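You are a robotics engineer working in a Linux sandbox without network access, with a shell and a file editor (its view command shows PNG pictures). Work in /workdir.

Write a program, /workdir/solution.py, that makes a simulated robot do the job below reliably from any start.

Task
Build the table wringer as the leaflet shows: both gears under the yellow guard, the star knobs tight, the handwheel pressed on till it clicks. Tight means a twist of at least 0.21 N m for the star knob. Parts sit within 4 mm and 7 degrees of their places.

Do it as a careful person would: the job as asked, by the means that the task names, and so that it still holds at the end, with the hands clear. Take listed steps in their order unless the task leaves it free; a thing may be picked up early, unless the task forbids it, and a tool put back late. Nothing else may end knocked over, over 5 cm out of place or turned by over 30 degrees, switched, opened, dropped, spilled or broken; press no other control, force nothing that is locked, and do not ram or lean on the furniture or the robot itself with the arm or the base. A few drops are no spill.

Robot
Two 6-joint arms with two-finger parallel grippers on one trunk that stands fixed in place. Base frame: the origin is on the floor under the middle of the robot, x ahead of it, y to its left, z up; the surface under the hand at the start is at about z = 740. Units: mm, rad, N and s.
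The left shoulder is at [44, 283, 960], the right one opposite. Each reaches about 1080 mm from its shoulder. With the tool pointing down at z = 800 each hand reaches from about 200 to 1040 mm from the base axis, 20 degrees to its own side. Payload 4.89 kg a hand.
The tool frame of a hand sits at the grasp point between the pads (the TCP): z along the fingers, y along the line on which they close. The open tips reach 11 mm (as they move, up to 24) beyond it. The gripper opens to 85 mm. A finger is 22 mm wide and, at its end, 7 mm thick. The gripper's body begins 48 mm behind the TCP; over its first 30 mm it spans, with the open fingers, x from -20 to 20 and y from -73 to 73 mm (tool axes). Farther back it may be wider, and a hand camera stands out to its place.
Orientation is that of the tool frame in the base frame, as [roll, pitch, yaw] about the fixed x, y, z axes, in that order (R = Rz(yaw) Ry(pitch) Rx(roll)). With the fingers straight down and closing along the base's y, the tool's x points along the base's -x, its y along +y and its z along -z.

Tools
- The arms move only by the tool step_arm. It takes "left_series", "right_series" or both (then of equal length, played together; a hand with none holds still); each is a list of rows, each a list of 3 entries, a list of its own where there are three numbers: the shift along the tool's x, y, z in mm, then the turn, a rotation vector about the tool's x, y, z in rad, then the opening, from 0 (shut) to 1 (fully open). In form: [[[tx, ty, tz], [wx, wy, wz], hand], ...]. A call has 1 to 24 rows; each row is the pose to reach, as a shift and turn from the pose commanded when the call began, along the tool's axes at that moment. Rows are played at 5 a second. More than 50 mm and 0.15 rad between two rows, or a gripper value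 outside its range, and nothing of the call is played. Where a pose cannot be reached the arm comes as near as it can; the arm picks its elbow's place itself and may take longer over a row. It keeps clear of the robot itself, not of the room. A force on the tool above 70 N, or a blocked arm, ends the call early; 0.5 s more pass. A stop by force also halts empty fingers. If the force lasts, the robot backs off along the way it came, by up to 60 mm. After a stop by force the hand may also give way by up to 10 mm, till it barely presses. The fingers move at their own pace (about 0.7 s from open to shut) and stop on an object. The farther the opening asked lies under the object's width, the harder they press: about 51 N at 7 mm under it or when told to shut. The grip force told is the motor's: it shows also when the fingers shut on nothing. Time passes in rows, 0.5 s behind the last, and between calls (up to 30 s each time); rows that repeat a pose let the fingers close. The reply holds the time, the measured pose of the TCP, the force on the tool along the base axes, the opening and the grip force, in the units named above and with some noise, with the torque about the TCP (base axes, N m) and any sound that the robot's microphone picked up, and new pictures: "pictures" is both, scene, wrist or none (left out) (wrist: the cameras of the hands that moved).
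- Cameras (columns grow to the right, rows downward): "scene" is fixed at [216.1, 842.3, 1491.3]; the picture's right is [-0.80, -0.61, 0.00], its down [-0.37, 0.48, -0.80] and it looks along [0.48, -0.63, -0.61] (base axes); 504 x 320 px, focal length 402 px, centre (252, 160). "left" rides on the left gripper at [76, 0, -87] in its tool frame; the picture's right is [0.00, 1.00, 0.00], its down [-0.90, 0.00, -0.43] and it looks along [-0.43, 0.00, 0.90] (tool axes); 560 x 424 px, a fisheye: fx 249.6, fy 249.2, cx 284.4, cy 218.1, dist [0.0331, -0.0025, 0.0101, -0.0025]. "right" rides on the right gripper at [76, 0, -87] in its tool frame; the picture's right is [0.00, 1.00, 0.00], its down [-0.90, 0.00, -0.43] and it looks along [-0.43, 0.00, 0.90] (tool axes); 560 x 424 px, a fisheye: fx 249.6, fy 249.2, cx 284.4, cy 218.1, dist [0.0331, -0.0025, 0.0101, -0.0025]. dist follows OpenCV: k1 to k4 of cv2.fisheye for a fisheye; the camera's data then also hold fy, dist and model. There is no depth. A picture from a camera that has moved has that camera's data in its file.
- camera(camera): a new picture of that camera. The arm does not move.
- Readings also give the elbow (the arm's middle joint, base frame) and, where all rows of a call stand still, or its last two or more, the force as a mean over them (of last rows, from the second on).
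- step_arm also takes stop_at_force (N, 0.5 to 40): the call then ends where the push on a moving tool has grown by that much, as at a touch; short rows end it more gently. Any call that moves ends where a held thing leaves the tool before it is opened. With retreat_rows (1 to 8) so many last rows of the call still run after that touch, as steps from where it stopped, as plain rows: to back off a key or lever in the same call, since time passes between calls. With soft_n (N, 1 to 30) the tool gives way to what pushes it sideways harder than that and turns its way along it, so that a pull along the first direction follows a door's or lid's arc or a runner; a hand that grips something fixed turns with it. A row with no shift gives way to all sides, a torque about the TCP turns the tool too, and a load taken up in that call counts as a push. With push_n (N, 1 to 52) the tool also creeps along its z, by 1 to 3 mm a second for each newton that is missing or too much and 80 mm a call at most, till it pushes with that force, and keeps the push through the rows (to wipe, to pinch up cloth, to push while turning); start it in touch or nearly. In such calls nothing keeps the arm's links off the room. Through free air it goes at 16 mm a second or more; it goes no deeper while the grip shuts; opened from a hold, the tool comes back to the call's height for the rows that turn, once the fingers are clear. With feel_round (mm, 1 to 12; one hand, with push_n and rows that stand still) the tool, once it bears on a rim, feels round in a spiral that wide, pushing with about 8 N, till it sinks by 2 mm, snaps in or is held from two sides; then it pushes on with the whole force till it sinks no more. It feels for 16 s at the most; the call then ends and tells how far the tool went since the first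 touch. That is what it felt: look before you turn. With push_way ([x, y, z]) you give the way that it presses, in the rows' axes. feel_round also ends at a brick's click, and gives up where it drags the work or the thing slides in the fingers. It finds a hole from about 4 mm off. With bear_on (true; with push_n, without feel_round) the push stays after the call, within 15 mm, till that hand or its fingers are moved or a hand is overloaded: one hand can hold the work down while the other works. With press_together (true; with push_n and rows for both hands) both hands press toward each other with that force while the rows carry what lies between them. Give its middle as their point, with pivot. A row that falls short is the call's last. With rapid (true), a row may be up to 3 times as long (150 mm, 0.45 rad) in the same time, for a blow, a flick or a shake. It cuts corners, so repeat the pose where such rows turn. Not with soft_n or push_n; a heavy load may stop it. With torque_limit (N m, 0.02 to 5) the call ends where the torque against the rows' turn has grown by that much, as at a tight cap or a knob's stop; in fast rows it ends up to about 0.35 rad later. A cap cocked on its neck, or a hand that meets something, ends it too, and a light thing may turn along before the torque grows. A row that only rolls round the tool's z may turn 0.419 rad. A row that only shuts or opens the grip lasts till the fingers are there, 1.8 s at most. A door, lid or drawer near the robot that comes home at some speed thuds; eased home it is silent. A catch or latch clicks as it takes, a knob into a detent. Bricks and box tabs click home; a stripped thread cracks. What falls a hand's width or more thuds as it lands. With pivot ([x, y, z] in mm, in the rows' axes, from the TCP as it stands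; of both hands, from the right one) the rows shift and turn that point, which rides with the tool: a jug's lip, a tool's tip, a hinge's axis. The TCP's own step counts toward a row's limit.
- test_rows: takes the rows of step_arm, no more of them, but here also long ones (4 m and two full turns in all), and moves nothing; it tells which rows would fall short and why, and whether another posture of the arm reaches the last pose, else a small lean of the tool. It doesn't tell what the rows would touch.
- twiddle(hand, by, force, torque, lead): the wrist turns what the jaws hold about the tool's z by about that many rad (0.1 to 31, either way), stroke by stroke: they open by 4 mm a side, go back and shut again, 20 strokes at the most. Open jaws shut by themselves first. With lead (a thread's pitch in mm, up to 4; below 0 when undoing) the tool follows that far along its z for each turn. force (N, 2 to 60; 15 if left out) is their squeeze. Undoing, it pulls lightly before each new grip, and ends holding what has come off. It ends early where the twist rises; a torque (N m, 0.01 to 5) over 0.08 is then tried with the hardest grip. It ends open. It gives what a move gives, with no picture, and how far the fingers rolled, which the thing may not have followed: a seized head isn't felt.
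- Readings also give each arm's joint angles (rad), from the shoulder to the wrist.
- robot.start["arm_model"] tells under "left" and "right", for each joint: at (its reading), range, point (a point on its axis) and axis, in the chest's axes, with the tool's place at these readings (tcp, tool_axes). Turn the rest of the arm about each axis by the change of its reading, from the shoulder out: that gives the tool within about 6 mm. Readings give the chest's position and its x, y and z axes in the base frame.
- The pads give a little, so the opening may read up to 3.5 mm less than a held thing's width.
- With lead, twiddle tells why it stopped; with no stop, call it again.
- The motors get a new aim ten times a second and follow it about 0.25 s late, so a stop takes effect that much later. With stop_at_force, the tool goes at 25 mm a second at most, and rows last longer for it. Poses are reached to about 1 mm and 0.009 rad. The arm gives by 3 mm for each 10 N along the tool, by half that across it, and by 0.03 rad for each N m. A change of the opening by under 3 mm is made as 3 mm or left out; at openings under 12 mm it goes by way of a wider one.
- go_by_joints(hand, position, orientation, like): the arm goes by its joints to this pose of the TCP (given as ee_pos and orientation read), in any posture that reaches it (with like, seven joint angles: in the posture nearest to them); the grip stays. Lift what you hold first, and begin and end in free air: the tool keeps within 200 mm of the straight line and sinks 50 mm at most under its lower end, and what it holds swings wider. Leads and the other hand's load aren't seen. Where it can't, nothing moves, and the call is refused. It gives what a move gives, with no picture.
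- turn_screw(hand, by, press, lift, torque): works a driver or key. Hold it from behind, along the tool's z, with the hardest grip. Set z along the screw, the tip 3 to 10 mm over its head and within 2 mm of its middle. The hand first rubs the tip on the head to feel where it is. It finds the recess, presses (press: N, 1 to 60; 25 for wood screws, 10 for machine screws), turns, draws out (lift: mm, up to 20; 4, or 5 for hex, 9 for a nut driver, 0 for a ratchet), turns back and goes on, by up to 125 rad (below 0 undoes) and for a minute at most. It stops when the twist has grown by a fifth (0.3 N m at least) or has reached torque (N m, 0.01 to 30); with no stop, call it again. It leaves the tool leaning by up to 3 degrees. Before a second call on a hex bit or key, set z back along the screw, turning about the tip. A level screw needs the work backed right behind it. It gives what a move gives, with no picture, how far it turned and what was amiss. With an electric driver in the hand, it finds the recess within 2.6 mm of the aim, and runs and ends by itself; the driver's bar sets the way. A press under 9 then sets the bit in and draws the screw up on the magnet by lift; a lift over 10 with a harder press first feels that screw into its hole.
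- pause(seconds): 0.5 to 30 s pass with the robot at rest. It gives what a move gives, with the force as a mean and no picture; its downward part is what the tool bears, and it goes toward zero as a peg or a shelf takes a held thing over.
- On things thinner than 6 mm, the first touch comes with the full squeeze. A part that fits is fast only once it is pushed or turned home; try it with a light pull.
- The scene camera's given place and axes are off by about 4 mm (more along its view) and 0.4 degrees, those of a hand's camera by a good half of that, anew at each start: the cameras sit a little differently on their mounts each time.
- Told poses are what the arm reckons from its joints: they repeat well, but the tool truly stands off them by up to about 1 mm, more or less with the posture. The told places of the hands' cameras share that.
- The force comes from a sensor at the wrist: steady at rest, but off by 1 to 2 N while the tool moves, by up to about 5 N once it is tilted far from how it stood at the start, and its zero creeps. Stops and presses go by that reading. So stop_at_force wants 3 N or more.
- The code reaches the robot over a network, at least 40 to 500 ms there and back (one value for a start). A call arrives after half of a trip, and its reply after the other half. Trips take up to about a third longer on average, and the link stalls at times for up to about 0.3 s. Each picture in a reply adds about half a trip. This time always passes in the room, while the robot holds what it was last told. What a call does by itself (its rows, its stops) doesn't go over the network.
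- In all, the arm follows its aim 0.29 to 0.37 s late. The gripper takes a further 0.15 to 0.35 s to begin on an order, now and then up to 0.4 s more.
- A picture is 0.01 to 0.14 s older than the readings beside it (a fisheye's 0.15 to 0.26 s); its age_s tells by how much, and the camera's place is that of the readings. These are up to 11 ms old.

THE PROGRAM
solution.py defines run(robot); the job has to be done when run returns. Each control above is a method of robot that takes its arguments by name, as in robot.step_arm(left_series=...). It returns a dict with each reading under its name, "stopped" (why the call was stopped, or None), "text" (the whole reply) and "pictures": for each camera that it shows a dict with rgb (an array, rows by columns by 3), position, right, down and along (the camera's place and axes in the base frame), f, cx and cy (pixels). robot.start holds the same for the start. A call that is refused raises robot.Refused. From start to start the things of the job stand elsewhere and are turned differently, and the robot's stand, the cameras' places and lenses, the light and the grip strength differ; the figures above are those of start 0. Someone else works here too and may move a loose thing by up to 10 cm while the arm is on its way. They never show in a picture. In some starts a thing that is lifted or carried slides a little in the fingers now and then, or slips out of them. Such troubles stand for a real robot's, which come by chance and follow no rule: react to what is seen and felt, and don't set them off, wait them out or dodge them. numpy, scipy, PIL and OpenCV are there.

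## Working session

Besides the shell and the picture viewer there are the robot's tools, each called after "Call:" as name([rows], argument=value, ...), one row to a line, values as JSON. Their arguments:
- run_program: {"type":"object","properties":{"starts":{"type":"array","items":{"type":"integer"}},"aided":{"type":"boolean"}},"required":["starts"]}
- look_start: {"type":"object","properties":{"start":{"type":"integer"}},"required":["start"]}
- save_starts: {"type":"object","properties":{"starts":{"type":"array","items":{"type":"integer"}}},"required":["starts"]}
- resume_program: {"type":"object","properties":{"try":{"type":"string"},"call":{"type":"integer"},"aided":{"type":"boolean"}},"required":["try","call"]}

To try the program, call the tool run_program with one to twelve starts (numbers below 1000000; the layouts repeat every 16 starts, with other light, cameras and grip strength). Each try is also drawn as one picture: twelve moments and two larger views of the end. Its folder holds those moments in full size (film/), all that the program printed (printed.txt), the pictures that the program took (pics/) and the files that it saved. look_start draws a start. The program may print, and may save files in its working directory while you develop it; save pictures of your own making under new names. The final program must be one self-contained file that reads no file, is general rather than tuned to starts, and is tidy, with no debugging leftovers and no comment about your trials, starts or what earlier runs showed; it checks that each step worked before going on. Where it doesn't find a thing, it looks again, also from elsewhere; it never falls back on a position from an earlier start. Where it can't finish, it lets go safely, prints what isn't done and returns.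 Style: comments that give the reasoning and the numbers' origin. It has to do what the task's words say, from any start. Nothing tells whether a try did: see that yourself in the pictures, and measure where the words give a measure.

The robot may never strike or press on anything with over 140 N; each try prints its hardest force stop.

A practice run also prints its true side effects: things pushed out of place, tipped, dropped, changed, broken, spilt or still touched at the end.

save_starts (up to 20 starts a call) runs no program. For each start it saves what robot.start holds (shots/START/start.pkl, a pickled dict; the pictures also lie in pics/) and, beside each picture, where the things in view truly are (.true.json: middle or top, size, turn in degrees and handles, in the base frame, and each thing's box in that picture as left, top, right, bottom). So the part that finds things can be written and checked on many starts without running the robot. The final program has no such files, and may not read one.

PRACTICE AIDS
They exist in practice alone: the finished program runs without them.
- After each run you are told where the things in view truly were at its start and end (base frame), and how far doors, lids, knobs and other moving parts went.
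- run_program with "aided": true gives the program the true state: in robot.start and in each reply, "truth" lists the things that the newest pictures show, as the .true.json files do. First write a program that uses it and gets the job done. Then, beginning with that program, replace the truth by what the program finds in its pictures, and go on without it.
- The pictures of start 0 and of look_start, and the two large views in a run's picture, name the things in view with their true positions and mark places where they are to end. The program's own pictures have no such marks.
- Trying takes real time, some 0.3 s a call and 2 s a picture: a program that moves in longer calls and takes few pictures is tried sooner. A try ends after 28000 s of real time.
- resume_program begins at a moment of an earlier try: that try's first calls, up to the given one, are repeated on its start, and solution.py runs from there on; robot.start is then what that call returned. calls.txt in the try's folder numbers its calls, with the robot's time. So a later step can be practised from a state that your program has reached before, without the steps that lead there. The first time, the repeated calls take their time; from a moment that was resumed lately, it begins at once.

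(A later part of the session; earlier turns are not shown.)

```bash
cd /workdir/dev; cat src/70_room.py
```

```text
# ---------------------------------------------------------------- paths and grips

TIGHT = 5.0  # least gap at a grip: the models and the arm are each good to 1 or 2 mm
LIFT = 40.0  # takes a part out of its stand and over its low neighbours

# Taking a part somewhere: `tool` is the tool's pose in the part's frame, `goal` the part's new pose.
# From a goal in the air, the other arm makes the `onward` Move.  Without a `grip`, the part is pushed.
Move = collections.namedtuple("Move", "cost part arm grip tool goal onward", defaults=(None, None))


def way_through(*offsets):
    """The shifts, some 20 mm apart, along straight lines from a place through offsets from it."""
    corners = [np.eye(4)] + [shift(offset) for offset in offsets]
    return np.vstack([corners[:1]] + [between(a, b) for a, b in zip(corners, corners[1:])])


UP = way_through(LIFT * Z)


class Room:
    """The two arms and what stands on the table; plans moves that touch nothing."""

    def __init__(self, robot):
        self.robot = robot
        self.arms = self.left, self.right = Arm(robot, "left"), Arm(robot, "right")
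        self.things = []
        self.tried = collections.Counter()  # a price on the grips of a step's earlier tries
        self.area = None  # least and greatest x and y at which things were found on the table

    def other(self, arm):
        return self.right if arm is self.left else self.left

    def gaps(self, arm, joints, opening, ignore=(), loaded=False, alone=False):
        """For rows of joint angles, the least gap between the arm and the rest; exact up to ROOMY."""
        balls = arm.balls(joints, opening, loaded)
        gaps = balls[..., 2] - balls[..., 3] - TABLE + 2
        things = [thing for thing in self.things if thing is not arm.load and thing not in ignore]
        distances = cdist(np.reshape([thing.middle for thing in things], (-1, 3)), balls[..., :3].reshape(-1, 3))
        for thing, distance in zip(things, distances):
            near = distance.reshape(gaps.shape) < balls[..., 3] + thing.shape.radius + ROOMY
            if near.any():
                gaps[near] = np.minimum(gaps[near], thing.gaps(balls[near]))
        gaps += 3 * (balls[..., 3] < 6.5)  # the pads' place is known best, and they have to come near
        if not alone:
            other = self.other(arm)
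            theirs = other.balls(other.joints(other.pose[None], checked=False), other.opening)[0]
            return np.minimum(gaps.min(1), apart(balls, theirs[theirs[:, 3] > 7]) - 15)
        return gaps.min(1)

    def route(self, arm, goal):
        """Tool poses along a free way to the goal, or None.

        The joints move evenly, so the wrist never winds up.  Where something is in the way,
        the hand first backs off along its fingers or straight up, or the arm lifts from the
        shoulder, which raises the hand without turning it.
        """
        tools = np.array([arm.pose, goal])
        ends = np.array([arm.joints(arm.pose, checked=False), arm.joints(goal)])
        opening = max(arm.opening, arm.asked)
        if np.isnan(ends).any():
            return None
        end_gaps = self.gaps(arm, ends, opening, loaded=True)
        lever = np.array([900, 900, 650, 350, 300, 120])  # mm of travel for a radian of each joint

        def through(corners):
            return np.vstack([np.linspace(a, b, int(norm((b - a) * lever) / 15) + 2)
                              for a, b in zip(corners, corners[1:])])

        def free(corners, share):
            joints = through(corners)
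            away = norm(arm.skeleton(joints)[0][:, None, :3, 3] - tools[:, :3, 3])
            # Near its ends the way may be as narrow as they are.
            need = np.minimum(ROOMY, (end_gaps - 2 + 0.25 * np.maximum(0, away - 70)).min(1))
            return np.all(self.gaps(arm, joints, opening, loaded=True) >= np.minimum(need, share * need))

        @functools.cache
        def outlet(end, share, back, up, lift):
            backed = arm.joints(shift(up * Z) @ tools[end] @ shift(-back * Z)) if back or up else ends[end]
            corners = [ends[end], backed, backed - lift / 900 * np.array([0, 1, 0, 1, 0, 0])]
            return corners if not np.isnan(backed).any() and free(corners, share) else None

        detours = [(back, up, lift) for back, up in ((0, 0), (60, 0), (0, 70), (120, 0), (0, 140))
                   for lift in (0, 45, 90, 150, 230, 340)]
        for share in 1, 0.4:  # a narrower way is better than none
            for first, last in sorted(itertools.product(detours, repeat=2), key=np.sum):
                out, home = outlet(0, share, *first), outlet(1, share, *last)
                if out and home and free([out[-1], home[-1]], share):
                    poses = arm.skeleton(through(out + home[::-1]))[0]
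                    return thinned(np.vstack([poses[:-1], [goal]]), 35 if arm.load else 45)
        return None

    def travel(self, arm, goal):
        way = self.route(arm, goal)
        if way is None:
            raise Trouble(f"no free way for the {arm.side} arm")
        if not arm.play(way):
            raise Trouble(f"the {arm.side} arm was stopped on its way: {arm.stopped}")

    def both(self, ways, opening, **options):
        for arm in self.arms:
            arm.asked = opening
        return play_together(self.arms, ways, **options)

    def park(self, arm):
        """High up at its own side an arm is out of the other's way."""
        goal = shift(520, -arm.sense * 500, TABLE + 300) @ DOWN
        if norm(arm.pose[:3, 3] - goal[:3, 3]) > 30:
            self.travel(arm, goal)

    def crowding(self, arm, tool, grip, way, ignore):
        """Cost of gripping or letting go at a pose: loaded along a way from it, empty behind it."""
        loaded, empty = arm.joints(way @ tool), arm.joints(np.linspace(tool, arm.behind(tool), 5))
        if not np.all(np.vstack([loaded, empty])[:, 2] > 0.2):  # a nearly straight elbow, or NaN
            return np.inf
        cost = nearness(self.gaps(arm, empty, grip.opening, ignore, alone=True))
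        return max(cost, nearness(self.gaps(arm, loaded, grip.width, ignore, alone=True)) if cost < np.inf else 0)

    def access(self, arm, part, grip, poses, prices, way, limit=np.inf):
        """Of several poses of a part, the one that suits a grip best: its cost and the pose.

        `way` holds the motions, in the room, that the part makes from there: one row for
        all poses, or one for each.
        """
        tools = poses @ grip.pose
        ways = np.broadcast_to(way.reshape(len(way), -1, 4, 4), (len(way), len(poses), 4, 4))
        costs = effort(arm, ways @ tools) + prices
        best = np.inf, None
        likeliest = np.argsort(costs)[:min(48, np.sum(costs < limit))]  # gaps take long to work out
        if len(likeliest):
            likeliest = likeliest[self.gaps(arm, arm.joints(tools[likeliest]), grip.opening, [part], alone=True) >= TIGHT]
        for i in likeliest:
            if costs[i] >= min(best[0], limit):
                break
            cost = costs[i] + self.crowding(arm, tools[i], grip, ways[:, i], [part])
            if cost < best[0]:
                best = cost, poses[i]
        return best

    def lift(self, part):
        """How far a part is raised before it is carried off: till nothing stands close beside it."""
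        for height in LIFT * np.arange(1, 6):
            balls = part.balls + [0, 0, height, 0]
            if all(thing is part or thing.gaps(balls).min() > 0 for thing in self.things):
                break
        return height

    def choose(self, parts, goals, prices, way, holds):
        """The best Move that takes one of the parts to one of the goals in one of some grips, or None."""
        best, ups = None, [way_through(self.lift(part) * Z) for part in parts]
        for grip, arm, (part, up) in itertools.product(holds, self.arms, zip(parts, ups)):
            cost, swing = grip.cost + self.tried[arm, grip], part.kind.swing(grip)
            limit = (best.cost if best else np.inf) - cost
            if limit <= 0:
                continue
            taking, start = self.access(arm, part, grip, part.pose @ part.kind.copies @ swing, 0, up, limit)
            if taking < limit:
                leaving, goal = self.access(arm, part, grip, goals, prices, way, limit - taking)
                if taking + leaving < limit:
                    best = Move(cost + taking + leaving, part, arm, grip,
                                inv(part.pose) @ start @ grip.pose, goal @ swing @ inv(start) @ part.pose)
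        return best

    def free_spots(self, part, lie, keep_out=()):
        """Poses on the table where a part has room round it, and a price for how little."""
        # The table is known to be there, and clear, only among the things found on it.
        (near, right), (far, left) = self.area
        spots = np.array([on_table(x, y, yaw) for x in np.arange(near + 15, far, 30)
                          for y in np.arange(right + 15, left, 30) for yaw in np.arange(24) * 15 * DEG])
        foot = carry_balls(lie, part.shape.balls)
        balls = carry_balls(spots, foot[foot[:, 2] < 20] + [0, 0, 0, 5])
        gaps = ROOMY * np.all((balls[..., :2] > self.area[0]) & (balls[..., :2] < self.area[1]), (1, 2))
        for thing in [*self.things, *keep_out]:
            if thing is not part:
                gaps[gaps > 0] = np.minimum(gaps[gaps > 0], thing.gaps(balls[gaps > 0]).min(1))
        prices = 2 * (1 - gaps / ROOMY) + norm(spots[:, :3, 3] - part.pose[:3, 3]) / 500
        return spots[gaps > 0] @ lie, prices[gaps > 0]

    def stopover(self, part, lie, goals, prices, way, holds):
        """A Move to a lie on the table from which one of some grips takes the part to a goal, or None."""
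        spots, spot_prices = self.free_spots(part, lie)
        onward = np.full(len(spots), np.inf)
        for grip, arm in itertools.product(holds, self.arms):
            if (grip.cost < onward.min(initial=np.inf) + 2
                    and lie[2, :3] @ grip.pose[:3, 2] < -0.45):  # the hand comes from above
                leaving, _ = self.access(arm, part, grip, goals, prices, way)
                onward = np.minimum(onward, grip.cost + leaving + effort(arm, spots[None] @ grip.pose))
        for _ in range(8):  # so far only the reach was weighed, not the room for the next grip
            move = self.choose([part], spots, onward + spot_prices, UP, part.kind.holds)
            if not move:
                break
            now, part.pose = part.pose, move.goal
            suits, part.pose = self.choose([part], goals, prices, way, holds), now
            if suits:
                return move
            onward[norm(spots[:, :3, 3] - move.goal[:3, 3]) < 35] = np.inf
        return None

    def meeting(self, part, goals, prices, way):
        """A Move into the air, where the other hand takes a part over for a goal; or None."""
        kind, up, givers, takers = part.kind, way_through(self.lift(part) * Z), [], []
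        for grip, arm in itertools.product(kind.holds, self.arms):
            price = grip.cost + self.tried[arm, grip]
            cost, start = self.access(arm, part, grip, part.pose @ kind.copies, price, up)
            if cost < np.inf:
                givers.append(Move(cost, part, arm, grip, inv(part.pose) @ start @ grip.pose))
            cost, goal = self.access(arm, part, grip, goals, prices + price, way) if grip.fits else (np.inf, None)
            if cost < np.inf:
                takers += [Move(cost, part, arm, grip, copy @ grip.pose, goal @ inv(copy))
                           for copy in kind.copies[::1 + len(kind.copies) // 10]]
        places = np.array([shift(x, y, TABLE + height) for x in (730, 830) for y in (-300, 0, 300)
                           for height in (150, 220, 290)])
        turns = np.array([turn(vector) for vector in Rotation.random(300, 0).as_rotvec()])
        spots = (places[:, None] @ turns @ shift(-kind.shape.middle)).reshape(-1, 4, 4)
        balls = carry_balls(spots, kind.shape.balls)
        spots = spots[np.min([thing.gaps(balls).min(1) for thing in self.things if thing is not part], 0) > ROOMY]
        back, found = np.array([shift(-far * Z) for far in (0, 35, 70)]), []  # both hands pass these

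        def hand(move):
            return carry_balls(move.tool @ back, hand_balls(round(move.grip.opening)))

        for giver, taker in sorted(itertools.product(givers, takers), key=lambda pair: pair[0].cost + pair[1].cost):
            pair = giver, taker
            if giver.arm is taker.arm or min(apart(hand(a), hand(b)[0]).min() for a, b in (pair, pair[::-1])) < 10:
                continue
            costs = (sum(effort(move.arm, spots @ move.tool @ back[:, None]) + move.cost for move in pair)
                     + (spots[:, 2, 3] - TABLE) / 100)
            for i in np.argsort(costs)[:np.isfinite(costs).sum()][:15]:
                joints = [move.arm.joints(spots[i] @ move.tool @ back) for move in pair]
                ours, theirs = (move.arm.balls(rows, move.grip.opening) for move, rows in zip(pair, joints))
                if (apart(ours[:1], theirs[0][theirs[0][:, 3] > 30]) > ROOMY
                        and apart(theirs, ours[0][ours[0][:, 3] > 30]).min() > ROOMY
                        and all(self.gaps(move.arm, rows, move.grip.opening, [part], alone=True).min() > ROOMY
                                for move, rows in zip(pair, joints))):
                    found.append(giver._replace(cost=costs[i], goal=spots[i], onward=taker))
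                    break
            if len(found) == 25:
                break
        return min(found, key=lambda move: move.cost, default=None)

    def move_aside(self, part, keep_out, rough=False):
        """A Move that takes a part to any spot clear of some things, or None."""
        for lie in part.kind.stands:
            if lie[2, 2] > part.pose[2, 2] - 0.5:  # no farther from upright than it is
                move = self.choose([part], *self.free_spots(part, lie, keep_out), UP,
                                   part.kind.rough if rough else part.kind.holds)
                if move:
                    return move
        return None

    def openness(self, part, pose):
        """The share of its grips from above for which there is room and reach, with a part at a pose."""
        holds, free = [grip for grip in part.kind.holds if not any(grip.skew)], []
        for arm, width in itertools.product(self.arms, {grip.width for grip in holds}):
            tools = np.vstack([pose @ part.kind.copies @ grip.pose for grip in holds if grip.width == width])
            tools = tools[tools[:, 2, 2] < -0.45]
            tools = tools[::1 + len(tools) // 100]
            reached = arm.strain(tools) < np.inf
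            gaps = self.gaps(arm, arm.joints(tools[reached]), width + PLAY, [part], alone=True)
            free += [*(gaps > TIGHT), *reached[~reached]]
        return np.mean(free)

    def push_out(self, part):
        """A Move in which shut fingertips push a part to where a hand gets at it better; or None."""
        near = [thing for thing in self.things if thing is not part and thing.gaps(part.balls).min() < 200]
        points, least = carry(part.pose, part.shape.points), min(0, clearance(part.shape, part.pose, near)) - 1
        goals = []
        for way in plane_axes(np.arange(16) * np.pi / 8)[0]:
            for far in range(15, 200, 15):
                goal, middle = shift(far * way) @ part.pose, part.middle + far * way
                if (clearance(part.shape, goal, near) < least
                        or box_distance(middle[:2], *self.area) > box_distance(part.middle[:2], *self.area)):
                    break
                if far % 45 == 15:  # if no place is any good yet, it goes toward the open and toward the robot
                    room = min([100] + [thing.gaps(np.array([[*middle, 0]]))[0] for thing in near])
                    cost = (middle[0] - 2 * room - far / 2) / 3000 - self.openness(part, goal) * (1 - far / 400)
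                    goals.append((cost, way, far))
        hands = np.array([turn(lean * DEG * axis) @ turn(roll * DEG * Z) @ DOWN @ shift(-Z * (tip_reach(0) - 6))
                          for lean in (0, 20, 40) for axis in plane_axes(np.arange(8 if lean else 1) * np.pi / 4)[0]
                          for roll in range(0, 360, 30)])
        balls = carry_balls(hands, hand_balls(0))
        hands[:, 2, 3] += points[:, 2].min() + 4 - (balls[..., 2] - balls[..., 3]).min(1)  # just off the ground
        for cost, way, far in sorted(goals, key=lambda goal: goal[0]):
            ahead, aside = ((points - part.middle) @ np.c_[way, np.cross(Z, way)]).T
            start = (part.middle + (ahead[np.abs(aside) < 15].min() - 18) * way) * [1, 1, 0]
            tools = np.vstack([shift(start + np.cross(Z, way) * off) @ hands for off in (0, -7, 7)])
            prices = np.repeat([0, 1, 1], len(hands)) + np.where(
                part.gaps(carry_balls(tools, hand_balls(0))).min(1) > 2, 0, np.inf)
            for arm in self.arms:
                _, tool = self.access(arm, part, Grip(np.eye(4)), tools, prices, way_through((far + 6) * way))
                if tool is not None:
                    return Move(cost, part, arm, None, inv(part.pose) @ tool, shift(far * way) @ part.pose)
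        return None


def effort(arm, tools):
    """How hard it is for an arm to pass through tool poses (first index); upright is easiest."""
    strain = arm.strain(tools)
    return (strain.mean(0) + strain.max(0)) / 2 + (1 + tools[0, ..., 2, 2]) / 2


def apart(balls, others):
    """The least gap between some balls, or each row of balls, and other balls."""
    return np.min([(norm(balls[..., :3] - ball[:3]) - balls[..., 3] - ball[3]).min(-1) for ball in others], 0)


def nearness(gaps):
    """The cost of coming so near to things."""
    return np.inf if gaps.min() < TIGHT else 4 * max(0, 1 - gaps.min() / 15) ** 2


def thinned(poses, step):
    """As few of the poses as keep the rows within step_arm's limits (50 mm, 0.15 rad)."""
    kept, last = [], poses[0]
    for pose, following in zip(poses, poses[1:]):
        way = twist(inv(last) @ following)
        if norm(way[:3]) > step or norm(way[3:]) > 0.135:
            kept += list(between(last, pose, step, 0.135))
            last = pose
    return np.array(kept + list(between(last, poses[-1], step, 0.135)))
```

```bash
cd /workdir/dev; cat src/75_bench.py src/80_handling.py
```

```text
# ---------------------------------------------------------------- knowing what stands where

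# Share of a part's edges that the pictures show.  On the right part it is 0.5 to 0.95,
# on clutter up to 0.45, on the bare table under 0.15.
SURE, LIKELY, PRESENT, ABSENT = 0.55, 0.45, 0.3, 0.18
# Places (x, y to the arm's own side) from which the cameras see the whole table: first and second try.
LOOKOUTS = ([(830, 480), (790, 170)], [(640, 560), (660, 300), (850, 320), (680, 40)])
# Large parts of a telling colour first: what they take up is left out when the others are sought.
SEARCH_ORDER = (BLUE, CREAM, BOARD, WHEEL, BAR, GUARD, SPRING, BRONZE, BLACK, KNOB, PAN)


class Bench(Room):
    """Looks for the parts and keeps their poses up to date."""

    def __init__(self, robot):
        super().__init__(robot)
        self.frame = self.rest = None  # the wringer's frame and the rollers' rest

    def loose(self, kind=None):
        return [thing for thing in self.things if isinstance(thing, Part) and thing.seat is None
                and thing is not self.frame and kind in (None, thing.kind)]

    def besides(self, part):
        return [thing for thing in self.things if thing is not part]

    def place_frame(self, pose):
        self.frame.pose = pose
        for thing in self.things:
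            if isinstance(thing, Part) and thing.seat is not None:
                thing.pose = pose @ thing.seat

    def views_from(self, arm, poses):
        """Pictures from those of the tool poses that the empty hand can get to."""
        self.park(self.other(arm))
        arm.asked = FULL_OPENING  # open fingers leave the middle of the picture free
        views = []
        for pose in poses:
            if arm.strain(pose) < np.inf and self.route(arm, pose) is not None:
                self.travel(arm, pose)
                views.append(arm.look())
        return views

    def overview(self, places):
        return [view for arm in self.arms for view in self.views_from(
            arm, [shift(x, -arm.sense * y, TABLE + 290) @ DOWN for x, y in places])]

    def look_closer(self, point, count=2, line=0 * X):
        """Pictures of a point from nearby and from different sides; if may be, along a line."""
        sight = unit([-0.26, 0, 0.97])  # in the tool frame: near the picture's middle, clear of the fingers
        options = []
        for arm, far, lean, side in itertools.product(
                self.arms, (200, 250, 300, 360), (-15, 0, 20, 40), (-90, -60, -30, 0, 30, 60, 90)):
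            pose = (shift(point) @ turn(side * DEG * Z) @ turn(-lean * DEG * Y) @ DOWN
                    @ shift(-CAMERA_AT - far * sight))
            eye, cost = carry(pose, CAMERA_AT), arm.strain(pose) + far / 100 + abs(side) / 200
            # Parts not yet found may stand anywhere; but for the frame none is over 100 mm high.
            if (cost < np.inf and pose[2, 3] > TABLE + 135
                    and self.gaps(arm, arm.joints(pose)[None], FULL_OPENING, alone=True)[0] > ROOMY):
                hidden = any(thing.shape.hides(carry(inv(thing.pose), point[None]),
                                               carry(inv(thing.pose), eye))[0] for thing in self.things)
                options.append((cost + 3 * hidden - 5 * abs(unit(eye - point) @ line), arm, pose, eye))
        views = []
        for _, arm, pose, eye in sorted(options, key=lambda option: option[0]):
            if len(views) < count and all(unit(eye - point) @ unit(view.eye - point) < np.cos(32 * DEG)
                                          for view in views):
                views += self.views_from(arm, [pose])
        return views

    def find(self, kind, views):
        """The pose of one more part of a kind.  Further pictures that it takes are added to `views`."""
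        inspected, lookouts = [], [LOOKOUTS[1]]
        for _ in range(8):
            fits = [best_fit(kind, guesses, views, self.things)
                    for guesses in patches(kind, views, self.things)]
            doubtful = []
            for pose, found in sorted(fits, key=lambda result: -result[1]):
                middle = carry(pose, kind.shape.middle)
                seen_close = any(norm(middle - point) < 40 for point in inspected)
                if found >= (LIKELY if seen_close and not doubtful else SURE):
                    return self.facing(pose) if kind is GUARD else pose
                if found >= PRESENT and not seen_close:
                    doubtful.append(middle)
            if doubtful:
                inspected.append(doubtful[0])
                views += self.look_closer(doubtful[0])
            elif lookouts:
                views += self.overview(lookouts.pop())
            else:
                break
        raise Trouble(f"no {kind.name} was found")

    def facing(self, pose):
        """The guard's pose or that turned half round: the grey table shows through its open side."""
        foot, vote = pose[:3, 3], 0
        for view in self.look_closer(foot + 15 * Z, line=pose[:3, 0]):
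            saturation = sample(view.tones, view.pixels(foot[None]))[0, 1]  # 0.9 on a wall, 0.3 inside
            vote += unit(view.eye - foot) @ pose[:3, 0] * (0.65 - saturation)
        return pose if vote >= 0 else pose @ turn(np.pi * Z)

    def calibrate(self, arm):
        """Finds how the camera sits on the hand, from pictures of the frame with the hand turned."""
        side, (x, y, _) = -arm.sense, self.frame.middle
        place = shift(min(x - 50, 810), y + side * 140, TABLE + 225)
        views = self.views_from(arm, [
            place @ turn(-lean * DEG * Y) @ turn(-side * tilt * DEG * X) @ DOWN @ turn(side * roll * DEG * Z)
            for lean, tilt, roll in [(15, 0, -150), (15, 0, -70), (15, 0, 0), (15, 0, 80), (35, 0, 0), (10, 30, 60)]])
        pose, found = fit(FRAME.shape, self.frame.pose, views, FLAT, (8, 6, 4, 3))
        if len(views) >= 3:
            pose, found = fit(FRAME.shape, pose, views, FLAT, (6, 4, 3, 2, 2, 1.5, 1.5), mount=True)
        if found < PRESENT:
            arm.mount = np.eye(4)
            raise Trouble("the frame is not where it was seen")
        self.frame.pose = pose
        return views

    def survey(self):
        """Finds the frame, all parts and, under them, their stands."""
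        self.things = []
        views = self.overview(LOOKOUTS[0])
        self.frame = Part(FRAME, self.find(FRAME, views))
        self.things.append(self.frame)
        for arm in self.right, self.left:
            views += self.calibrate(arm)
        for kind in SEARCH_ORDER:
            for _ in range(kind.count):
                self.things.append(Part(kind, self.find(kind, views)))
            if kind is CREAM:
                self.rest = stand(ROLLER_REST, self.things[-2:])
                self.things.append(self.rest)
            elif kind in (BOARD, WHEEL):
                self.things.append(stand(BOARD_REST if kind is BOARD else WHEEL_REST, self.loose(kind)))
        places = np.vstack([thing.balls[:, :2] for thing in self.things])
        self.area = places.min(0), np.minimum(places.max(0), [1060, np.inf])  # the leaflet stands behind

    def seek(self, part, views):
        """Finds a part again that fell or was moved: it may lie anyhow and on anything."""
        kind, known = part.kind, [thing for thing in self.things if not thing.hints]
        hinted = [carry(hint, kind.shape.middle) for hint in part.hints]
        inspected, best = [], (None, 0)

        def sightings(count):
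            if kind is PAN:  # it has no colour of its own, but neither does it roll away
                return hinted + [poses[0][:3, 3] for poses in patches(kind, views, known)]
            return [lump.mean(0) for lump in lumps(kind, views, known, hinted)[:count]]

        def places():
            for hint, place in zip(part.hints, hinted):
                if best_fit(kind, [hint], views, known)[1] >= SURE:
                    yield place
            yield from sightings(2) + hinted
            views.extend(self.overview(LOOKOUTS[1]))
            yield from sightings(6)

        for place in places():
            if any(norm(place - point) < 40 for point in inspected):
                continue
            inspected.append(place)
            close = self.look_closer(place, 3)
            views += close
            near = [thing for thing in known if norm(thing.middle - place) < 400]
            guesses = [hint for hint, point in zip(part.hints, hinted) if norm(point - place) < 60]
            guesses += first_guesses(kind, place, close, near) if close else []
            if guesses and len(close) > 1:
                best = max(best, free_fit(kind, guesses, close, near), key=lambda result: result[1])
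            if best[1] >= SURE:
                break
        if best[1] < LIKELY:
            raise Trouble(f"the {kind.name} was not found again")
        part.pose, part.hints = best[0], []

    def recheck(self):
        """Looks over the table again, and seeks whatever may no longer be where it was."""
        views = self.overview(LOOKOUTS[0])
        pose, found = best_fit(FRAME, [self.frame.pose], views, self.besides(self.frame))
        if found < PRESENT:
            self.things.remove(self.frame)
            try:
                pose = self.find(FRAME, views)
            finally:
                self.things.append(self.frame)
        self.place_frame(pose)
        lost = [part for part in self.loose() if part.hints]
        for part in self.loose():
            if not part.hints and best_fit(part.kind, [part.pose], views, self.besides(part))[1] < LIKELY:
                part.hints = [part.pose]
                lost.insert(0, part)  # it is probably only hidden, and could be taken for another
        for part in lost:
            try:
                self.seek(part, views)
            except Trouble as trouble:  # the next steps may not need it yet
                print("Trouble:", trouble)

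    def sight_frame(self, views):
        """Measures the frame anew.  Seen from where the hand works, the arm's own errors drop out."""
        last = on_table(*self.frame.pose[:2, 3], yaw_of(self.frame.pose))

        def measure(offset):
            return fit(FRAME.shape, last @ shift(offset), views, [2, 2, 0.3, 0.001, 0.001, 0.01],
                       (6, 5, 3, 2, 1.5), self.besides(self.frame))

        pose, found = measure(0 * X)
        if found < SURE:  # it may have been pushed farther than the fit looks
            pose, found = max([(pose, found)] + [measure(far * way) for far in (-16, -7, 7, 16) for way in (X, Y)],
                              key=lambda result: result[1])
        if found < PRESENT:
            raise Trouble("the frame is not where it was")
        self.place_frame(pose)

    def sight_load(self, arm, view):
        """Measures how the part sits between the pads; it may have slid down them.

        One camera cannot tell distance well, so other ways of moving are all but ruled out.
        """
        part, closing = arm.load, arm.pose[:3, 1]
        pads, level = shift(carry(arm.pose, 12 * Z)), unit(np.cross(closing, Z + 1e-3))
        pads[:3, :3] = np.c_[level, closing, np.cross(level, closing)]
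        merit, swing = judge(part.kind, [view], self.besides(part)), min(0.04, 4 / part.shape.size.max())
        still = fit(part.shape, part.pose, [view], [1, 0.3, 1, 0.003, 0.02, 0.005], (5, 3, 2, 1.5), axes=pads)
        slid = max((fit(part.shape, pads @ shift(z * Z) @ turn(i * swing * Y) @ inv(pads) @ part.pose, [view],
                        [1, 0.3, 2, 0.003, swing / 2, 0.005], (5, 3, 2, 1.5), axes=pads)
                    for z in (-12, -8, -4, 0, 4) for i in (-1, 0, 1)), key=merit)
        part.pose, found = slid if merit(slid) > merit(still) + 0.15 else still
        arm.in_hand = inv(arm.pose) @ part.pose
        if found < ABSENT:
            raise Trouble(f"the {part.kind.name} does not sit in the hand as it should")


def stand(shape, parts):
    """The stand on which parts were laid out: midway under them, and turned like them."""
    x, y, _ = np.mean([part.pose[:3, 3] for part in parts], 0)
    return Thing(shape, on_table(x, y, yaw_of(parts[0].pose)))


# ---------------------------------------------------------------- taking and leaving parts

class Hands(Bench):
    """Takes parts up and puts them down."""

    def take(self, move):
        """Grips a part and lifts it."""
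        arm, part = move.arm, move.part
        part.hints = [part.pose]  # till it is safely put down again
        self.park(self.other(arm))
        self.grasp(move, [arm], [3, 3, 0.3, 0.001, 0.001, 0.05])
        part.taken_from = part.pose
        if not arm.line(shift(self.lift(part) * Z) @ arm.pose):
            raise Trouble(f"the {part.kind.name} did not come up with the hand")

    def hand_over(self, move):
        """Passes a part from hand to hand, which can also turn it over."""
        self.take(move)
        self.travel(move.arm, move.goal @ inv(move.arm.in_hand))
        self.grasp(move.onward, self.arms, [2, 2, 2, 0.03, 0.03, 0.03])
        self.let_go(move.arm)
        self.park(move.arm)

    def grasp(self, move, looking, doubt):
        """Grips a part after a last look at it."""
        arm, part, grip = move.arm, move.part, move.grip
        self.tried[arm, grip] += 0.5
        arm.asked = min(FULL_OPENING, grip.opening)
        self.travel(arm, arm.behind(part.pose @ move.tool))
        pose, found = fit(part.shape, part.pose, [arm.look() for arm in looking], doubt,
                          (8, 6, 4, 3, 2, 1.5), self.besides(part))
        if found < PRESENT or norm(pose[:3, 3] - part.pose[:3, 3]) > 8:
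            raise Trouble(f"the {part.kind.name} is not where it was")
        part.pose, tool = pose, pose @ move.tool
        arm.line(tool @ shift(-25 * Z))
        arm.line(tool, stop_at_force=10)
        if norm(arm.pose[:3, 3] - tool[:3, 3]) > 4:
            arm.line(arm.behind(tool))
            raise Trouble(f"the fingers met something at the {part.kind.name}")
        arm.grip(grip.width - 8)  # that far under the width they press with their whole force
        if not arm.holds() or abs(arm.opening - grip.width) > 5:
            arm.grip(grip.opening)
            arm.line(arm.behind(tool))
            raise Trouble(f"the fingers missed the {part.kind.name}")
        # The pads centre and align the part; only the tool's error along them stays.
        error = twist(inv(tool) @ arm.pose) * [1, 0, 1, 0, 1, 0]
        arm.load, arm.in_hand = part, inv(grip.pose @ untwist(error)) @ part.kind.swing(grip) @ grip.pose @ inv(move.tool)

    def let_go(self, arm):
        arm.load = None
        arm.grip(arm.opening + PLAY + 1)
        arm.line(arm.behind(arm.pose))

    def set_down(self, arm, goal):
        """Puts what an arm holds on the table or on a stand."""
        part = arm.load
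        self.travel(arm, shift(LIFT * Z) @ goal @ inv(arm.in_hand))
        self.sight_load(arm, arm.look())
        self.lower(arm, goal)
        if abs(part.pose[2, 3] - goal[2, 3]) > 6:
            arm.line(shift(LIFT * Z) @ arm.pose)
            raise Trouble(f"the {part.kind.name} met something as it was put down")
        self.let_go(arm)
        part.pose, part.hints = shift(*(part.pose - goal)[:2, 3], 0) @ goal, []

    def shuffle(self, move):
        """Moves a part on the table.  One that was turned over may have toppled, so it is looked at."""
        turned_over = move.part.pose[2, :3] @ move.goal[2, :3] < 0.98
        self.take(move)
        self.set_down(move.arm, move.goal)
        if turned_over or any(move.grip.skew[:2]):
            move.part.hints = [move.part.pose]
            self.seek(move.part, [])

    def push(self, move):
        """Pushes a part along with shut fingertips, and looks where it has ended up."""
        arm, part, tool = move.arm, move.part, move.part.pose @ move.tool
        way = (move.goal - part.pose)[:3, 3]
        part.hints = [move.goal, part.pose]
        self.park(self.other(arm))
        arm.asked = 0
        self.travel(arm, arm.behind(tool))
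        if arm.line(tool, stop_at_force=10):
            arm.line(shift(way + 6 * unit(way)) @ tool, stop_at_force=15)
            arm.line(shift(-6 * unit(way)) @ arm.pose)
        arm.line(arm.behind(arm.pose))
        part.pose = move.goal
        self.seek(part, [])

    def lower(self, arm, goal):
        tool = goal @ inv(arm.in_hand)
        arm.line(shift(12 * Z) @ tool)
        arm.line(shift(-4 * Z) @ tool, 5, stop_at_force=5)

    def preparations(self, parts, goals, prices, way):
        """Moves (or None) after which some grip may take a part to a goal; the most direct first."""
        kind, stands = parts[0].kind, parts[0].kind.stands
        if stands:
            yield min(filter(None, (self.stopover(part, stands[0], goals, prices, way, kind.fitting) for part in parts)),
                      key=lambda move: move.cost, default=None)
        for part in parts:
            if part.shape.size.max() > 80:  # large enough for two hands
                yield self.meeting(part, goals, prices, way)
            if stands and part.pose[2, :3] @ stands[0][2, :3] < 0.95:  # a grip turns it by a quarter at most
                spots, spot_prices = self.free_spots(part, stands[0])
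                for lie in stands[1:]:
                    yield self.stopover(part, lie, spots[::7], spot_prices[::7], UP, kind.holds)
        for part in parts:
            for thing in sorted(self.loose(), key=lambda thing: thing.gaps(part.balls).min()):
                if thing.gaps(part.balls).min() < 40 and not thing.kind.rest:  # the part itself comes first
                    yield self.move_aside(thing, [other.widened(60) for other in self.besides(thing)
                                                  if other.gaps(thing.balls).min() < 40])
            if not kind.long:
                yield self.move_aside(part, [self.frame.widened(60)], rough=True)
            yield self.push_out(part)

    def fetch(self, kind, goals, prices, way):
        """Takes a loose part in a grip that suits one of the goals, by way of the table if need be."""
        parts = [part for part in self.loose(kind) if not part.hints] or self.loose(kind)
        for _ in range(5):
            move = self.choose(parts, goals, prices, way, kind.fitting)
            if move:
                self.take(move)
                return move
            move = next(filter(None, self.preparations(parts, goals, prices, way)), None)
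            if not move:
                break
            if move.onward:
                self.hand_over(move)
                return move.onward
            (self.shuffle if move.grip else self.push)(move)
        for part in parts:  # perhaps it does not lie as it seemed to
            part.hints = [part.pose]
        raise Trouble(f"no grip brings a {kind.name} to its place")

    def put_away(self, arm):
        """Sets down a held part: where it was taken from or laid out, else where there is room."""
        part = arm.load
        spots, prices = self.free_spots(part, part.kind.lies[0])
        _, goal = self.access(arm, part, Grip(inv(arm.in_hand), arm.opening),
                              np.vstack([[part.taken_from, part.laid_out], spots]), np.r_[0, 1, 2 + prices], UP)
        over = None if goal is None else shift(LIFT * Z) @ goal @ inv(arm.in_hand)
        if over is not None and self.route(arm, over) is not None:
            self.travel(arm, over)
            self.lower(arm, goal)
        else:  # down onto whatever is under it
            arm.line(shift((TABLE - 4 - part.shape.underside(part.pose)) * Z) @ arm.pose, 10, stop_at_force=5)

    def free_hands(self):
        """Puts away whatever is still held, and gets both arms out of the way."""
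        for arm in sorted(self.arms, key=lambda arm: arm.load is None):
            part = arm.load
            if part and arm.holds():
                self.put_away(arm)
                part.hints.insert(0, part.pose)
            elif part:  # it fell from about here
                part.hints.insert(0, shift((TABLE - part.shape.underside(part.pose)) * Z) @ part.pose)
            if part:
                self.let_go(arm)
                part.pose = part.hints[0]
            self.park(arm)
```

```bash
cd /workdir/dev; sed -n 1,330p src/85_build.py
```

```text
# ---------------------------------------------------------------- the job

# A part that is lowered into the frame: its seat there, from how high over that it comes, from
# how far in front it comes to that height, and how far it may slide down its slot by itself.
Step = collections.namedtuple("Step", "kind seat rise door drops", defaults=(0, (0,)))
STEPS = ([Step(BRONZE, shift(s * POST_X, 0, SILL), 148, drops=(0, 3, 20, 35, 50, 66)) for s in BOTH]
         + [Step(PAN, shift(0, 0, BASE_TOP), 90, 120),  # in over the legs, between the posts
            Step(CREAM, shift(0, 0, 65), 135), Step(BLUE, shift(0, 0, 101), 100)]
         + [Step(BLACK, shift(s * POST_X, 0, 109), 75, drops=(0, 3, 5)) for s in BOTH]
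         + [Step(SPRING, shift(s * POST_X, 0, 129), 55) for s in BOTH]
         + [Step(GUARD, shift(-141, 0, 38), 105),
            Step(BAR, shift(0, 0, POST_TOP), 40, 70)])  # from in front, since it hides the studs
KNOB_STEPS = [Step(KNOB, shift(s * POST_X, -s * STUD_Y, 162), 30) for s in BOTH]
PAN_PLAY = 13.0  # from an end of the seated pan to the post
WHEEL_SEAT = shift(149.5, 0, 65)  # against its catch; the click takes it 1.5 mm farther
WHEEL_SEATS = np.array([WHEEL_SEAT @ turn(angle * DEG * X) for angle in range(0, 360, 10)])

STROKE = 120 * DEG  # of the hand round a stud
PITCH, THREAD = 1.0, 5.5  # the knob goes down 1 mm a turn, and so far in all
TWIST = 0.36  # N m; 0.21 is asked for, and the wrist's reading is good to about 0.05
OVER_KNOBS, OVER_PINS = 205.0, 110.0  # heights at which the far and the near board are carried


def pinches(end, far):
    """Poses, in a board's frame, of a hand whose shut fingertips press on one end; and prices.

    A hand that grips a board has no room beside the rollers.  Leaning outward, these pass the
    posts.  They reach farther leaning back toward the robot, and farther still swung round
    toward it, but then only the near corner of the tips touches.
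    """
    poses, prices = [], []
    turns = [(0, 0), (7, 0), (12, 0), (17, 0)] + [(0, 10), (7, 10), (0, 20), (7, 20)] * far
    for out, (back, swing) in itertools.product(np.array([62, 56, 50, 42, 35]) * DEG, np.array(turns) * DEG):
        along = np.array([-end * np.sin(out), 0, -np.cos(out)])
        pose = shift(-along * tip_reach(0) - 7 * np.array([-end * np.cos(out), 0, np.sin(out)]))
        pose[:3, :3] = np.c_[-Y, np.cross(along, -Y), along]
        lean = about(-11 * Y * (swing > 0), turn(-end * swing * Z) @ turn(back * X))
        poses.append(shift(end * 96.5, 8 if far else -8, 4.5) @ lean @ pose)
        prices.append(abs(out - 50 * DEG) + 2 * back + swing + 0.5 * (swing > 0))
    return np.array(poses), np.array(prices)


def poke(point, end):
    """Poses of a hand whose shut fingertips press along the frame's x on a point at one end."""
    tip = shift(-10, 0, -tip_reach(0))  # leaning, it is their upper edge that touches
    return np.array([shift(point) @ turn((1 - end) * np.pi / 2 * Z) @ turn(roll * DEG * X)
                     @ turn((180 + 58) * DEG * Y) @ tip for roll in (0, -20, 20, -40, 40)])


def square(frame):
    """A frame's pose, or that turned half round: with +x to the robot's right and +y away from it."""
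    return frame if frame[1, 0] < 0 else frame @ turn(np.pi * Z)


class Builder(Hands):
    """The steps of the leaflet."""

    # ---- the frame

    def awkwardness(self, frames):
        """For poses of the frame, how hard the steps at the edge of the arms' reach would be."""
        bare, total = Thing(FRAME.shape, np.eye(4)), 0
        needs = [(step.kind, step.seat @ step.kind.copies, step.rise)
                 for step in STEPS + KNOB_STEPS if step.kind in (PAN, BLUE, GUARD, BAR, KNOB)]
        for kind, seats, rise in needs + [(WHEEL, WHEEL_SEATS, 0)]:
            lying, least = np.vstack([part.pose @ kind.copies for part in self.loose(kind)]), 9
            for grip, arm in itertools.product(kind.holds, self.arms):
                tools = seats @ grip.pose
                tools = tools[bare.gaps(carry_balls(tools, hand_balls(round(grip.opening)))).min(1) > 1]
                if grip.fits and len(tools):
                    taking = min(3, effort(arm, lying[None] @ grip.pose).min())  # 3 for a stopover
                    leaving = effort(arm, frames[None, :, None] @ shift(rise * Z) @ tools).min(1)
                    least = np.minimum(least, grip.cost + taking + leaving)
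            total = total + least
        seat = inv(self.frame.pose) @ square(self.frame.pose) @ shift(0, LEG_Y, LEG_TOP)
        way = seat @ way_through((OVER_KNOBS - LEG_TOP) * Z)
        built = [bare] + [Thing(step.kind.shape, step.seat) for step in STEPS + KNOB_STEPS]
        for arm in self.arms:  # the far board, with 10 mm to spare
            holds, prices = pinches(arm.sense, True)
            prices += [nearness(np.array([thing.gaps(carry_balls(way @ hold, hand_balls(0))) for thing in built]))
                       for hold in holds]
            tools = frames[None, :, None] @ way[-1] @ shift(10 * Y) @ holds
            total += (effort(arm, tools) + prices).min(1, initial=9)
        return total

    def station(self, stuck):
        """Where the frame is best built up, and the loose parts, none of the stuck, in the way of that."""
        now = self.frame.pose
        straight = yaw_of(now) - yaw_of(square(now)) - np.pi / 2
        poses = np.array([now] + [on_table(x, y, yaw) for x in np.arange(760, 960, 10)
                                  for y in np.arange(-150, 200, 25) for yaw in (straight, yaw_of(now))])
        costs = self.awkwardness(poses) + norm(poses[:, :3, 3] - now[:3, 3]) / 300
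        costs[1:] += 1  # for the trouble of moving it at all
        others, best = self.besides(self.frame), (np.inf, now, [])
        gaps_now = np.array([self.frame.gaps(thing.balls).min() for thing in others])
        movable = np.array([thing in self.loose() and not thing.kind.rest and thing not in stuck for thing in others])
        at_rollers = carry_balls(np.array([roller.pose @ CREAM.holds[0].pose for roller in self.loose(CREAM) + self.loose(BLUE)]),
                                 hand_balls(round(CREAM.holds[0].opening)))  # room for the hand that takes them
        for i in np.argsort(costs):
            if costs[i] >= best[0]:
                break
            swept = [Thing(FRAME.shape, pose) for pose in between(now, poses[i], 30)]
            gaps = np.array([min(frame.gaps(thing.balls).min() for frame in swept) for thing in others])
            met = gaps < np.minimum(gaps_now - 1, np.where(movable, 15, 5))
            cost = costs[i] + met.sum() + min(3, nearness(swept[-1].gaps(at_rollers)))
            if np.all(movable[met]) and cost < best[0]:
                best = cost, poses[i] if i else now, list(itertools.compress(others, met))
        return best[1:]

    def post_grip(self, arm, frames):
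        """The tool's best pose, in the frame, for holding the post on an arm's side while it moves."""
        upright, options = inv(self.frame.pose) @ square(self.frame.pose), []
        # By the near cheek of the post's slot; leaning so far, the palm stays in front of it.
        for grip in grips(X, (arm.sense * POST_X, -15, 110), POST_WIDTH, 0, (40, 50, 60)):
            tool = upright @ grip.pose
            tools = np.vstack([frames @ tool, frames[[0, -1]] @ tool @ shift(-60 * Z)])
            if effort(arm, tools) < np.inf:
                gaps = self.gaps(arm, arm.joints(tools), POST_WIDTH + 20, [self.frame], alone=True)
                options.append((grip.cost + effort(arm, tools) + nearness(gaps), tool))
        cost, tool = min(options, key=lambda option: option[0], default=(np.inf, None))
        if cost == np.inf:
            raise Trouble("the hands cannot get at the frame's posts")
        return tool

    def make_way(self):
        """Chooses a place for the frame and moves the parts that lie in its way there."""
        stuck = []
        goal, in_the_way = self.station(stuck)
        while in_the_way:
            part = max(in_the_way, key=lambda part: norm(part.shape.size))  # room is scarce
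            swept = [Thing(FRAME.shape, pose) for pose in between(self.frame.pose, goal, 30)]
            move = self.move_aside(part, swept)
            if move:
                self.shuffle(move)
                in_the_way.remove(part)
            else:
                stuck.append(part)
                goal, in_the_way = self.station(stuck)
        return goal

    def drag_frame(self, goal):
        """Slides the bare frame by its two posts."""
        frames = np.vstack([[self.frame.pose], between(self.frame.pose, goal, 30)])
        holds, wide = [self.post_grip(arm, frames) for arm in self.arms], POST_WIDTH + 20
        for arm in self.arms:
            if norm(arm.pose[:3, 3] - self.frame.middle) > 250:
                self.park(arm)
        for arm, hold in zip(self.arms, holds):
            arm.asked = wide
            self.travel(arm, self.frame.pose @ hold @ shift(-60 * Z))
        self.sight_frame([arm.look() for arm in self.arms])
        start = on_table(*self.frame.pose[:2, 3], yaw_of(self.frame.pose))
        try:
            if not self.both([between(arm.pose, start @ hold, count=4) for arm, hold in zip(self.arms, holds)],
                             wide, stop_at_force=12):
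                raise Trouble("the fingers met something at the frame's posts")
            self.both([[arm.pose] for arm in self.arms], 0)
            if not all(arm.holds() for arm in self.arms):
                raise Trouble("the fingers missed the frame's posts")
            lead = shift(4 * unit(goal[:3, 3] - start[:3, 3]))  # arms and pads give that much
            self.both([between(start, lead @ goal, 10, 0.03) @ hold for hold in holds], 0)
            reached = np.mean([arm.pose @ inv(hold) for arm, hold in zip(self.arms, holds)], 0)
            self.place_frame(on_table(*reached[:2, 3], yaw_of(reached)))
        finally:
            self.both([[arm.pose] for arm in self.arms], wide)
            self.both([between(arm.pose, arm.pose @ shift(-60 * Z), count=3) for arm in self.arms], wide)
        self.sight_frame([arm.look() for arm in self.arms])

    def bring_frame(self):
        """Brings the frame to where all its seats are within reach."""
        goal = self.make_way()
        for leeway in 6, 6, 15:
            if norm(self.frame.pose[:2, 3] - goal[:2, 3]) < leeway:
                return
            self.drag_frame(goal)
        raise Trouble("the frame does not slide along")

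    # ---- parts that go in from above

    def bring_over(self, arm, place, offset):
        """Carries a part to an offset from its place in the frame, and measures both there."""
        self.travel(arm, shift(offset) @ self.frame.pose @ place @ inv(arm.in_hand))
        view = arm.look()
        self.sight_load(arm, view)
        self.sight_frame([view])

    def thread_roller(self, arm, tool):
        """Gets a roller's collars between the posts; gives the tool's pose at the seat, corrected.

        They have less play than the arm has error.  One that lands on a post would tip the roller
        in the fingers, at 0.8 N m; so it goes only 5 mm too far, and the torque tells which end bears.
        """
        along, across = self.frame.pose[:3, :2].T
        rise = TABLE + POST_TOP - (tool @ arm.in_hand)[2, 3]
        for _ in range(8):
            arm.line(shift((rise + 9) * Z) @ tool)
            zero = arm.moment
            arm.line(shift(rise * Z) @ tool, 5)
            torque = (arm.moment - zero) @ across
            if abs(torque) < 0.3:
                break
            tool = shift(0.7 * np.sign(torque) * along) @ tool
        return tool

    def slide_in(self, arm, place, offset, slack):
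        """Moves a part from an offset straight to its place; says whether it got within the slack."""
        goal, way = self.frame.pose @ place, -offset / norm(offset)
        tool = goal @ inv(arm.in_hand)

        def to_go():
            return (goal[:3, 3] - arm.load.pose[:3, 3]) @ way

        arm.line(shift(offset) @ tool)
        arm.line(shift(offset + 6 * way) @ tool)  # after a short move the tool stands truest
        if arm.load.kind in (CREAM, BLUE):
            tool = self.thread_roller(arm, tool)
        arm.line(shift(1.5 * way) @ tool, 10, stop_at_force=10)
        for _ in range(4):  # it bears on a rim or rubs: feel for the way in, then go on straight
            before = to_go()
            if before < slack:
                break
            arm.push(way, 10, 2, feel_round=4)
            if to_go() > before - 1.5:
                break
            if to_go() > slack:
                arm.line(shift((to_go() + 1.5) * way) @ arm.pose, 10, stop_at_force=10)
        if to_go() < slack and norm(np.cross(goal[:3, 3] - arm.load.pose[:3, 3], way)) < 5:
            return True
        arm.line(shift(-way * (norm(offset) - to_go())) @ arm.pose, 10)
        return False

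    def gauge_pan(self, arm, place):
        """The pan's ends mirror too much to be seen well, so a touch on a post tells where they are."""
        over, along = self.frame.pose @ place, self.frame.pose[:3, 0]
        tool = over @ inv(arm.in_hand)
        arm.line(tool)
        arm.line(shift(5 * along) @ tool)
        if arm.line(shift(21 * along) @ tool, 0.8, stop_at_force=3):
            arm.line(tool)
            raise Trouble("the drip pan did not meet the post")
        error = PAN_PLAY - (arm.pose - tool)[:3, 3] @ along
        arm.in_hand = inv(tool) @ shift(error * along) @ over

    def enter(self, arm, place, offset, door=0 * Z, slack=2.5):
        """Brings a held part to its place in the frame, measuring anew whenever it does not go in."""
        for _ in range(3):
            self.bring_over(arm, place, offset + door)
            if arm.load.kind is PAN:
                self.gauge_pan(arm, shift(offset) @ place)
            if self.slide_in(arm, place, offset, slack):
                return
            arm.line(shift(door) @ arm.pose)
        raise Trouble(f"the {arm.load.kind.name} does not go in")

    def sits(self, part, views):
        """Whether pictures show a part where it should be, rather than jammed higher up or gone."""
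        fits = [fit(part.shape, shift(up * Z) @ part.pose, views, [1.5, 1.5, 2, 0.02, 0.02, 0.02],
                    (5, 3, 2, 1.5), self.besides(part)) for up in (0, 7, 14)]
        pose, found = fits[0]
        return (found > max(ABSENT, fits[1][1] - 0.1, fits[2][1] - 0.1)
                and norm(carry(pose, part.shape.middle) - part.middle) < 4)

    def check_seat(self, part, seat, views):
        """Sees that a part which was let go sits on its seat, and counts it as built in."""
        part.pose = self.frame.pose @ seat
        if not self.sits(part, views):
            views = self.look_closer(part.middle + part.shape.size * Z / 2)
            self.sight_frame(views)
            part.pose = self.frame.pose @ seat
            if not self.sits(part, views):
                part.hints = [part.pose]
                raise Trouble(f"the {part.kind.name} does not sit on its seat")
        part.seat, part.hints = seat, []

    def fell_into_place(self, kind, seats):
        """Whether a part that slipped has landed on one of some seats; if so it counts as built in."""
        for part, seat in itertools.product(self.loose(kind), seats):
            off = twist(inv(self.frame.pose @ seat) @ part.pose)
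            if norm(off[:3]) < 3 and norm(off[3:] * (1 - kind.spins)) < 5 * DEG:
                part.seat = seat
                return True
        return False

    def insert(self, step):
        if self.fell_into_place(step.kind, step.seat @ step.kind.copies):
            return
        drops = np.repeat(step.drops, len(step.kind.copies))
        goals = np.array([shift(drop * Z) @ self.frame.pose @ step.seat @ copy
                          for drop in step.drops for copy in step.kind.copies])
        door = -step.door * square(self.frame.pose)[:3, 1]
        ways = np.repeat(way_through(step.rise * Z, step.rise * Z + door)[:, None], len(goals), 1)
        ways[..., 2, 3] = np.maximum(0, ways[..., 2, 3] - drops)
        move = self.fetch(step.kind, goals, drops / 40, ways)
        place = inv(self.frame.pose) @ move.goal
        drop = carry(place - step.seat, step.kind.shape.middle)[2]
        seat = shift(-drop * Z) @ place
        move.part.hints.append(self.frame.pose @ seat)
        self.enter(move.arm, place, (step.rise - drop) * Z, door)
        self.let_go(move.arm)
        self.check_seat(move.part, seat, [move.arm.look()])

    # ---- the star knobs

    def fit_knob(self, step):
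        """Sets a knob on its stud and screws it down; a further try goes on with the screwing."""
        seat = self.frame.pose @ step.seat
        knob = next((thing for thing in self.things if getattr(thing, "kind", None) is KNOB
                     and thing.seat is not None and norm(thing.pose[:3, 3] - seat[:3, 3]) < 10), None)
        strokes = [about(seat[:3, 3], turn(-angle * Z)) for angle in np.linspace(0, STROKE, 5)]
        way = np.vstack([way_through(step.rise * Z), strokes])
        if knob:
            move = self.choose([knob], seat @ KNOB.copies, 0, way, KNOB.fitting)
            if not move:
                raise Trouble("no hand gets at the star knob")
            arm, tool = move.arm, shift(3 * Z) @ move.goal @ move.tool
            arm.asked = move.grip.opening
            self.travel(arm, arm.behind(tool))
            arm.line(tool, stop_at_force=10)
        else:
            move = self.fetch(KNOB, seat @ KNOB.copies, 0, way)
            arm, knob = move.arm, move.part
            place = inv(self.frame.pose) @ move.goal
            self.enter(arm, shift(THREAD * Z) @ place, (step.rise - THREAD) * Z)
            arm.push(-Z, 6)  # so that the thread takes
            arm.load, knob.seat, knob.hints = None, place, []
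        try:
            self.tighten(arm, knob.pose[:3, 3])
        finally:
```

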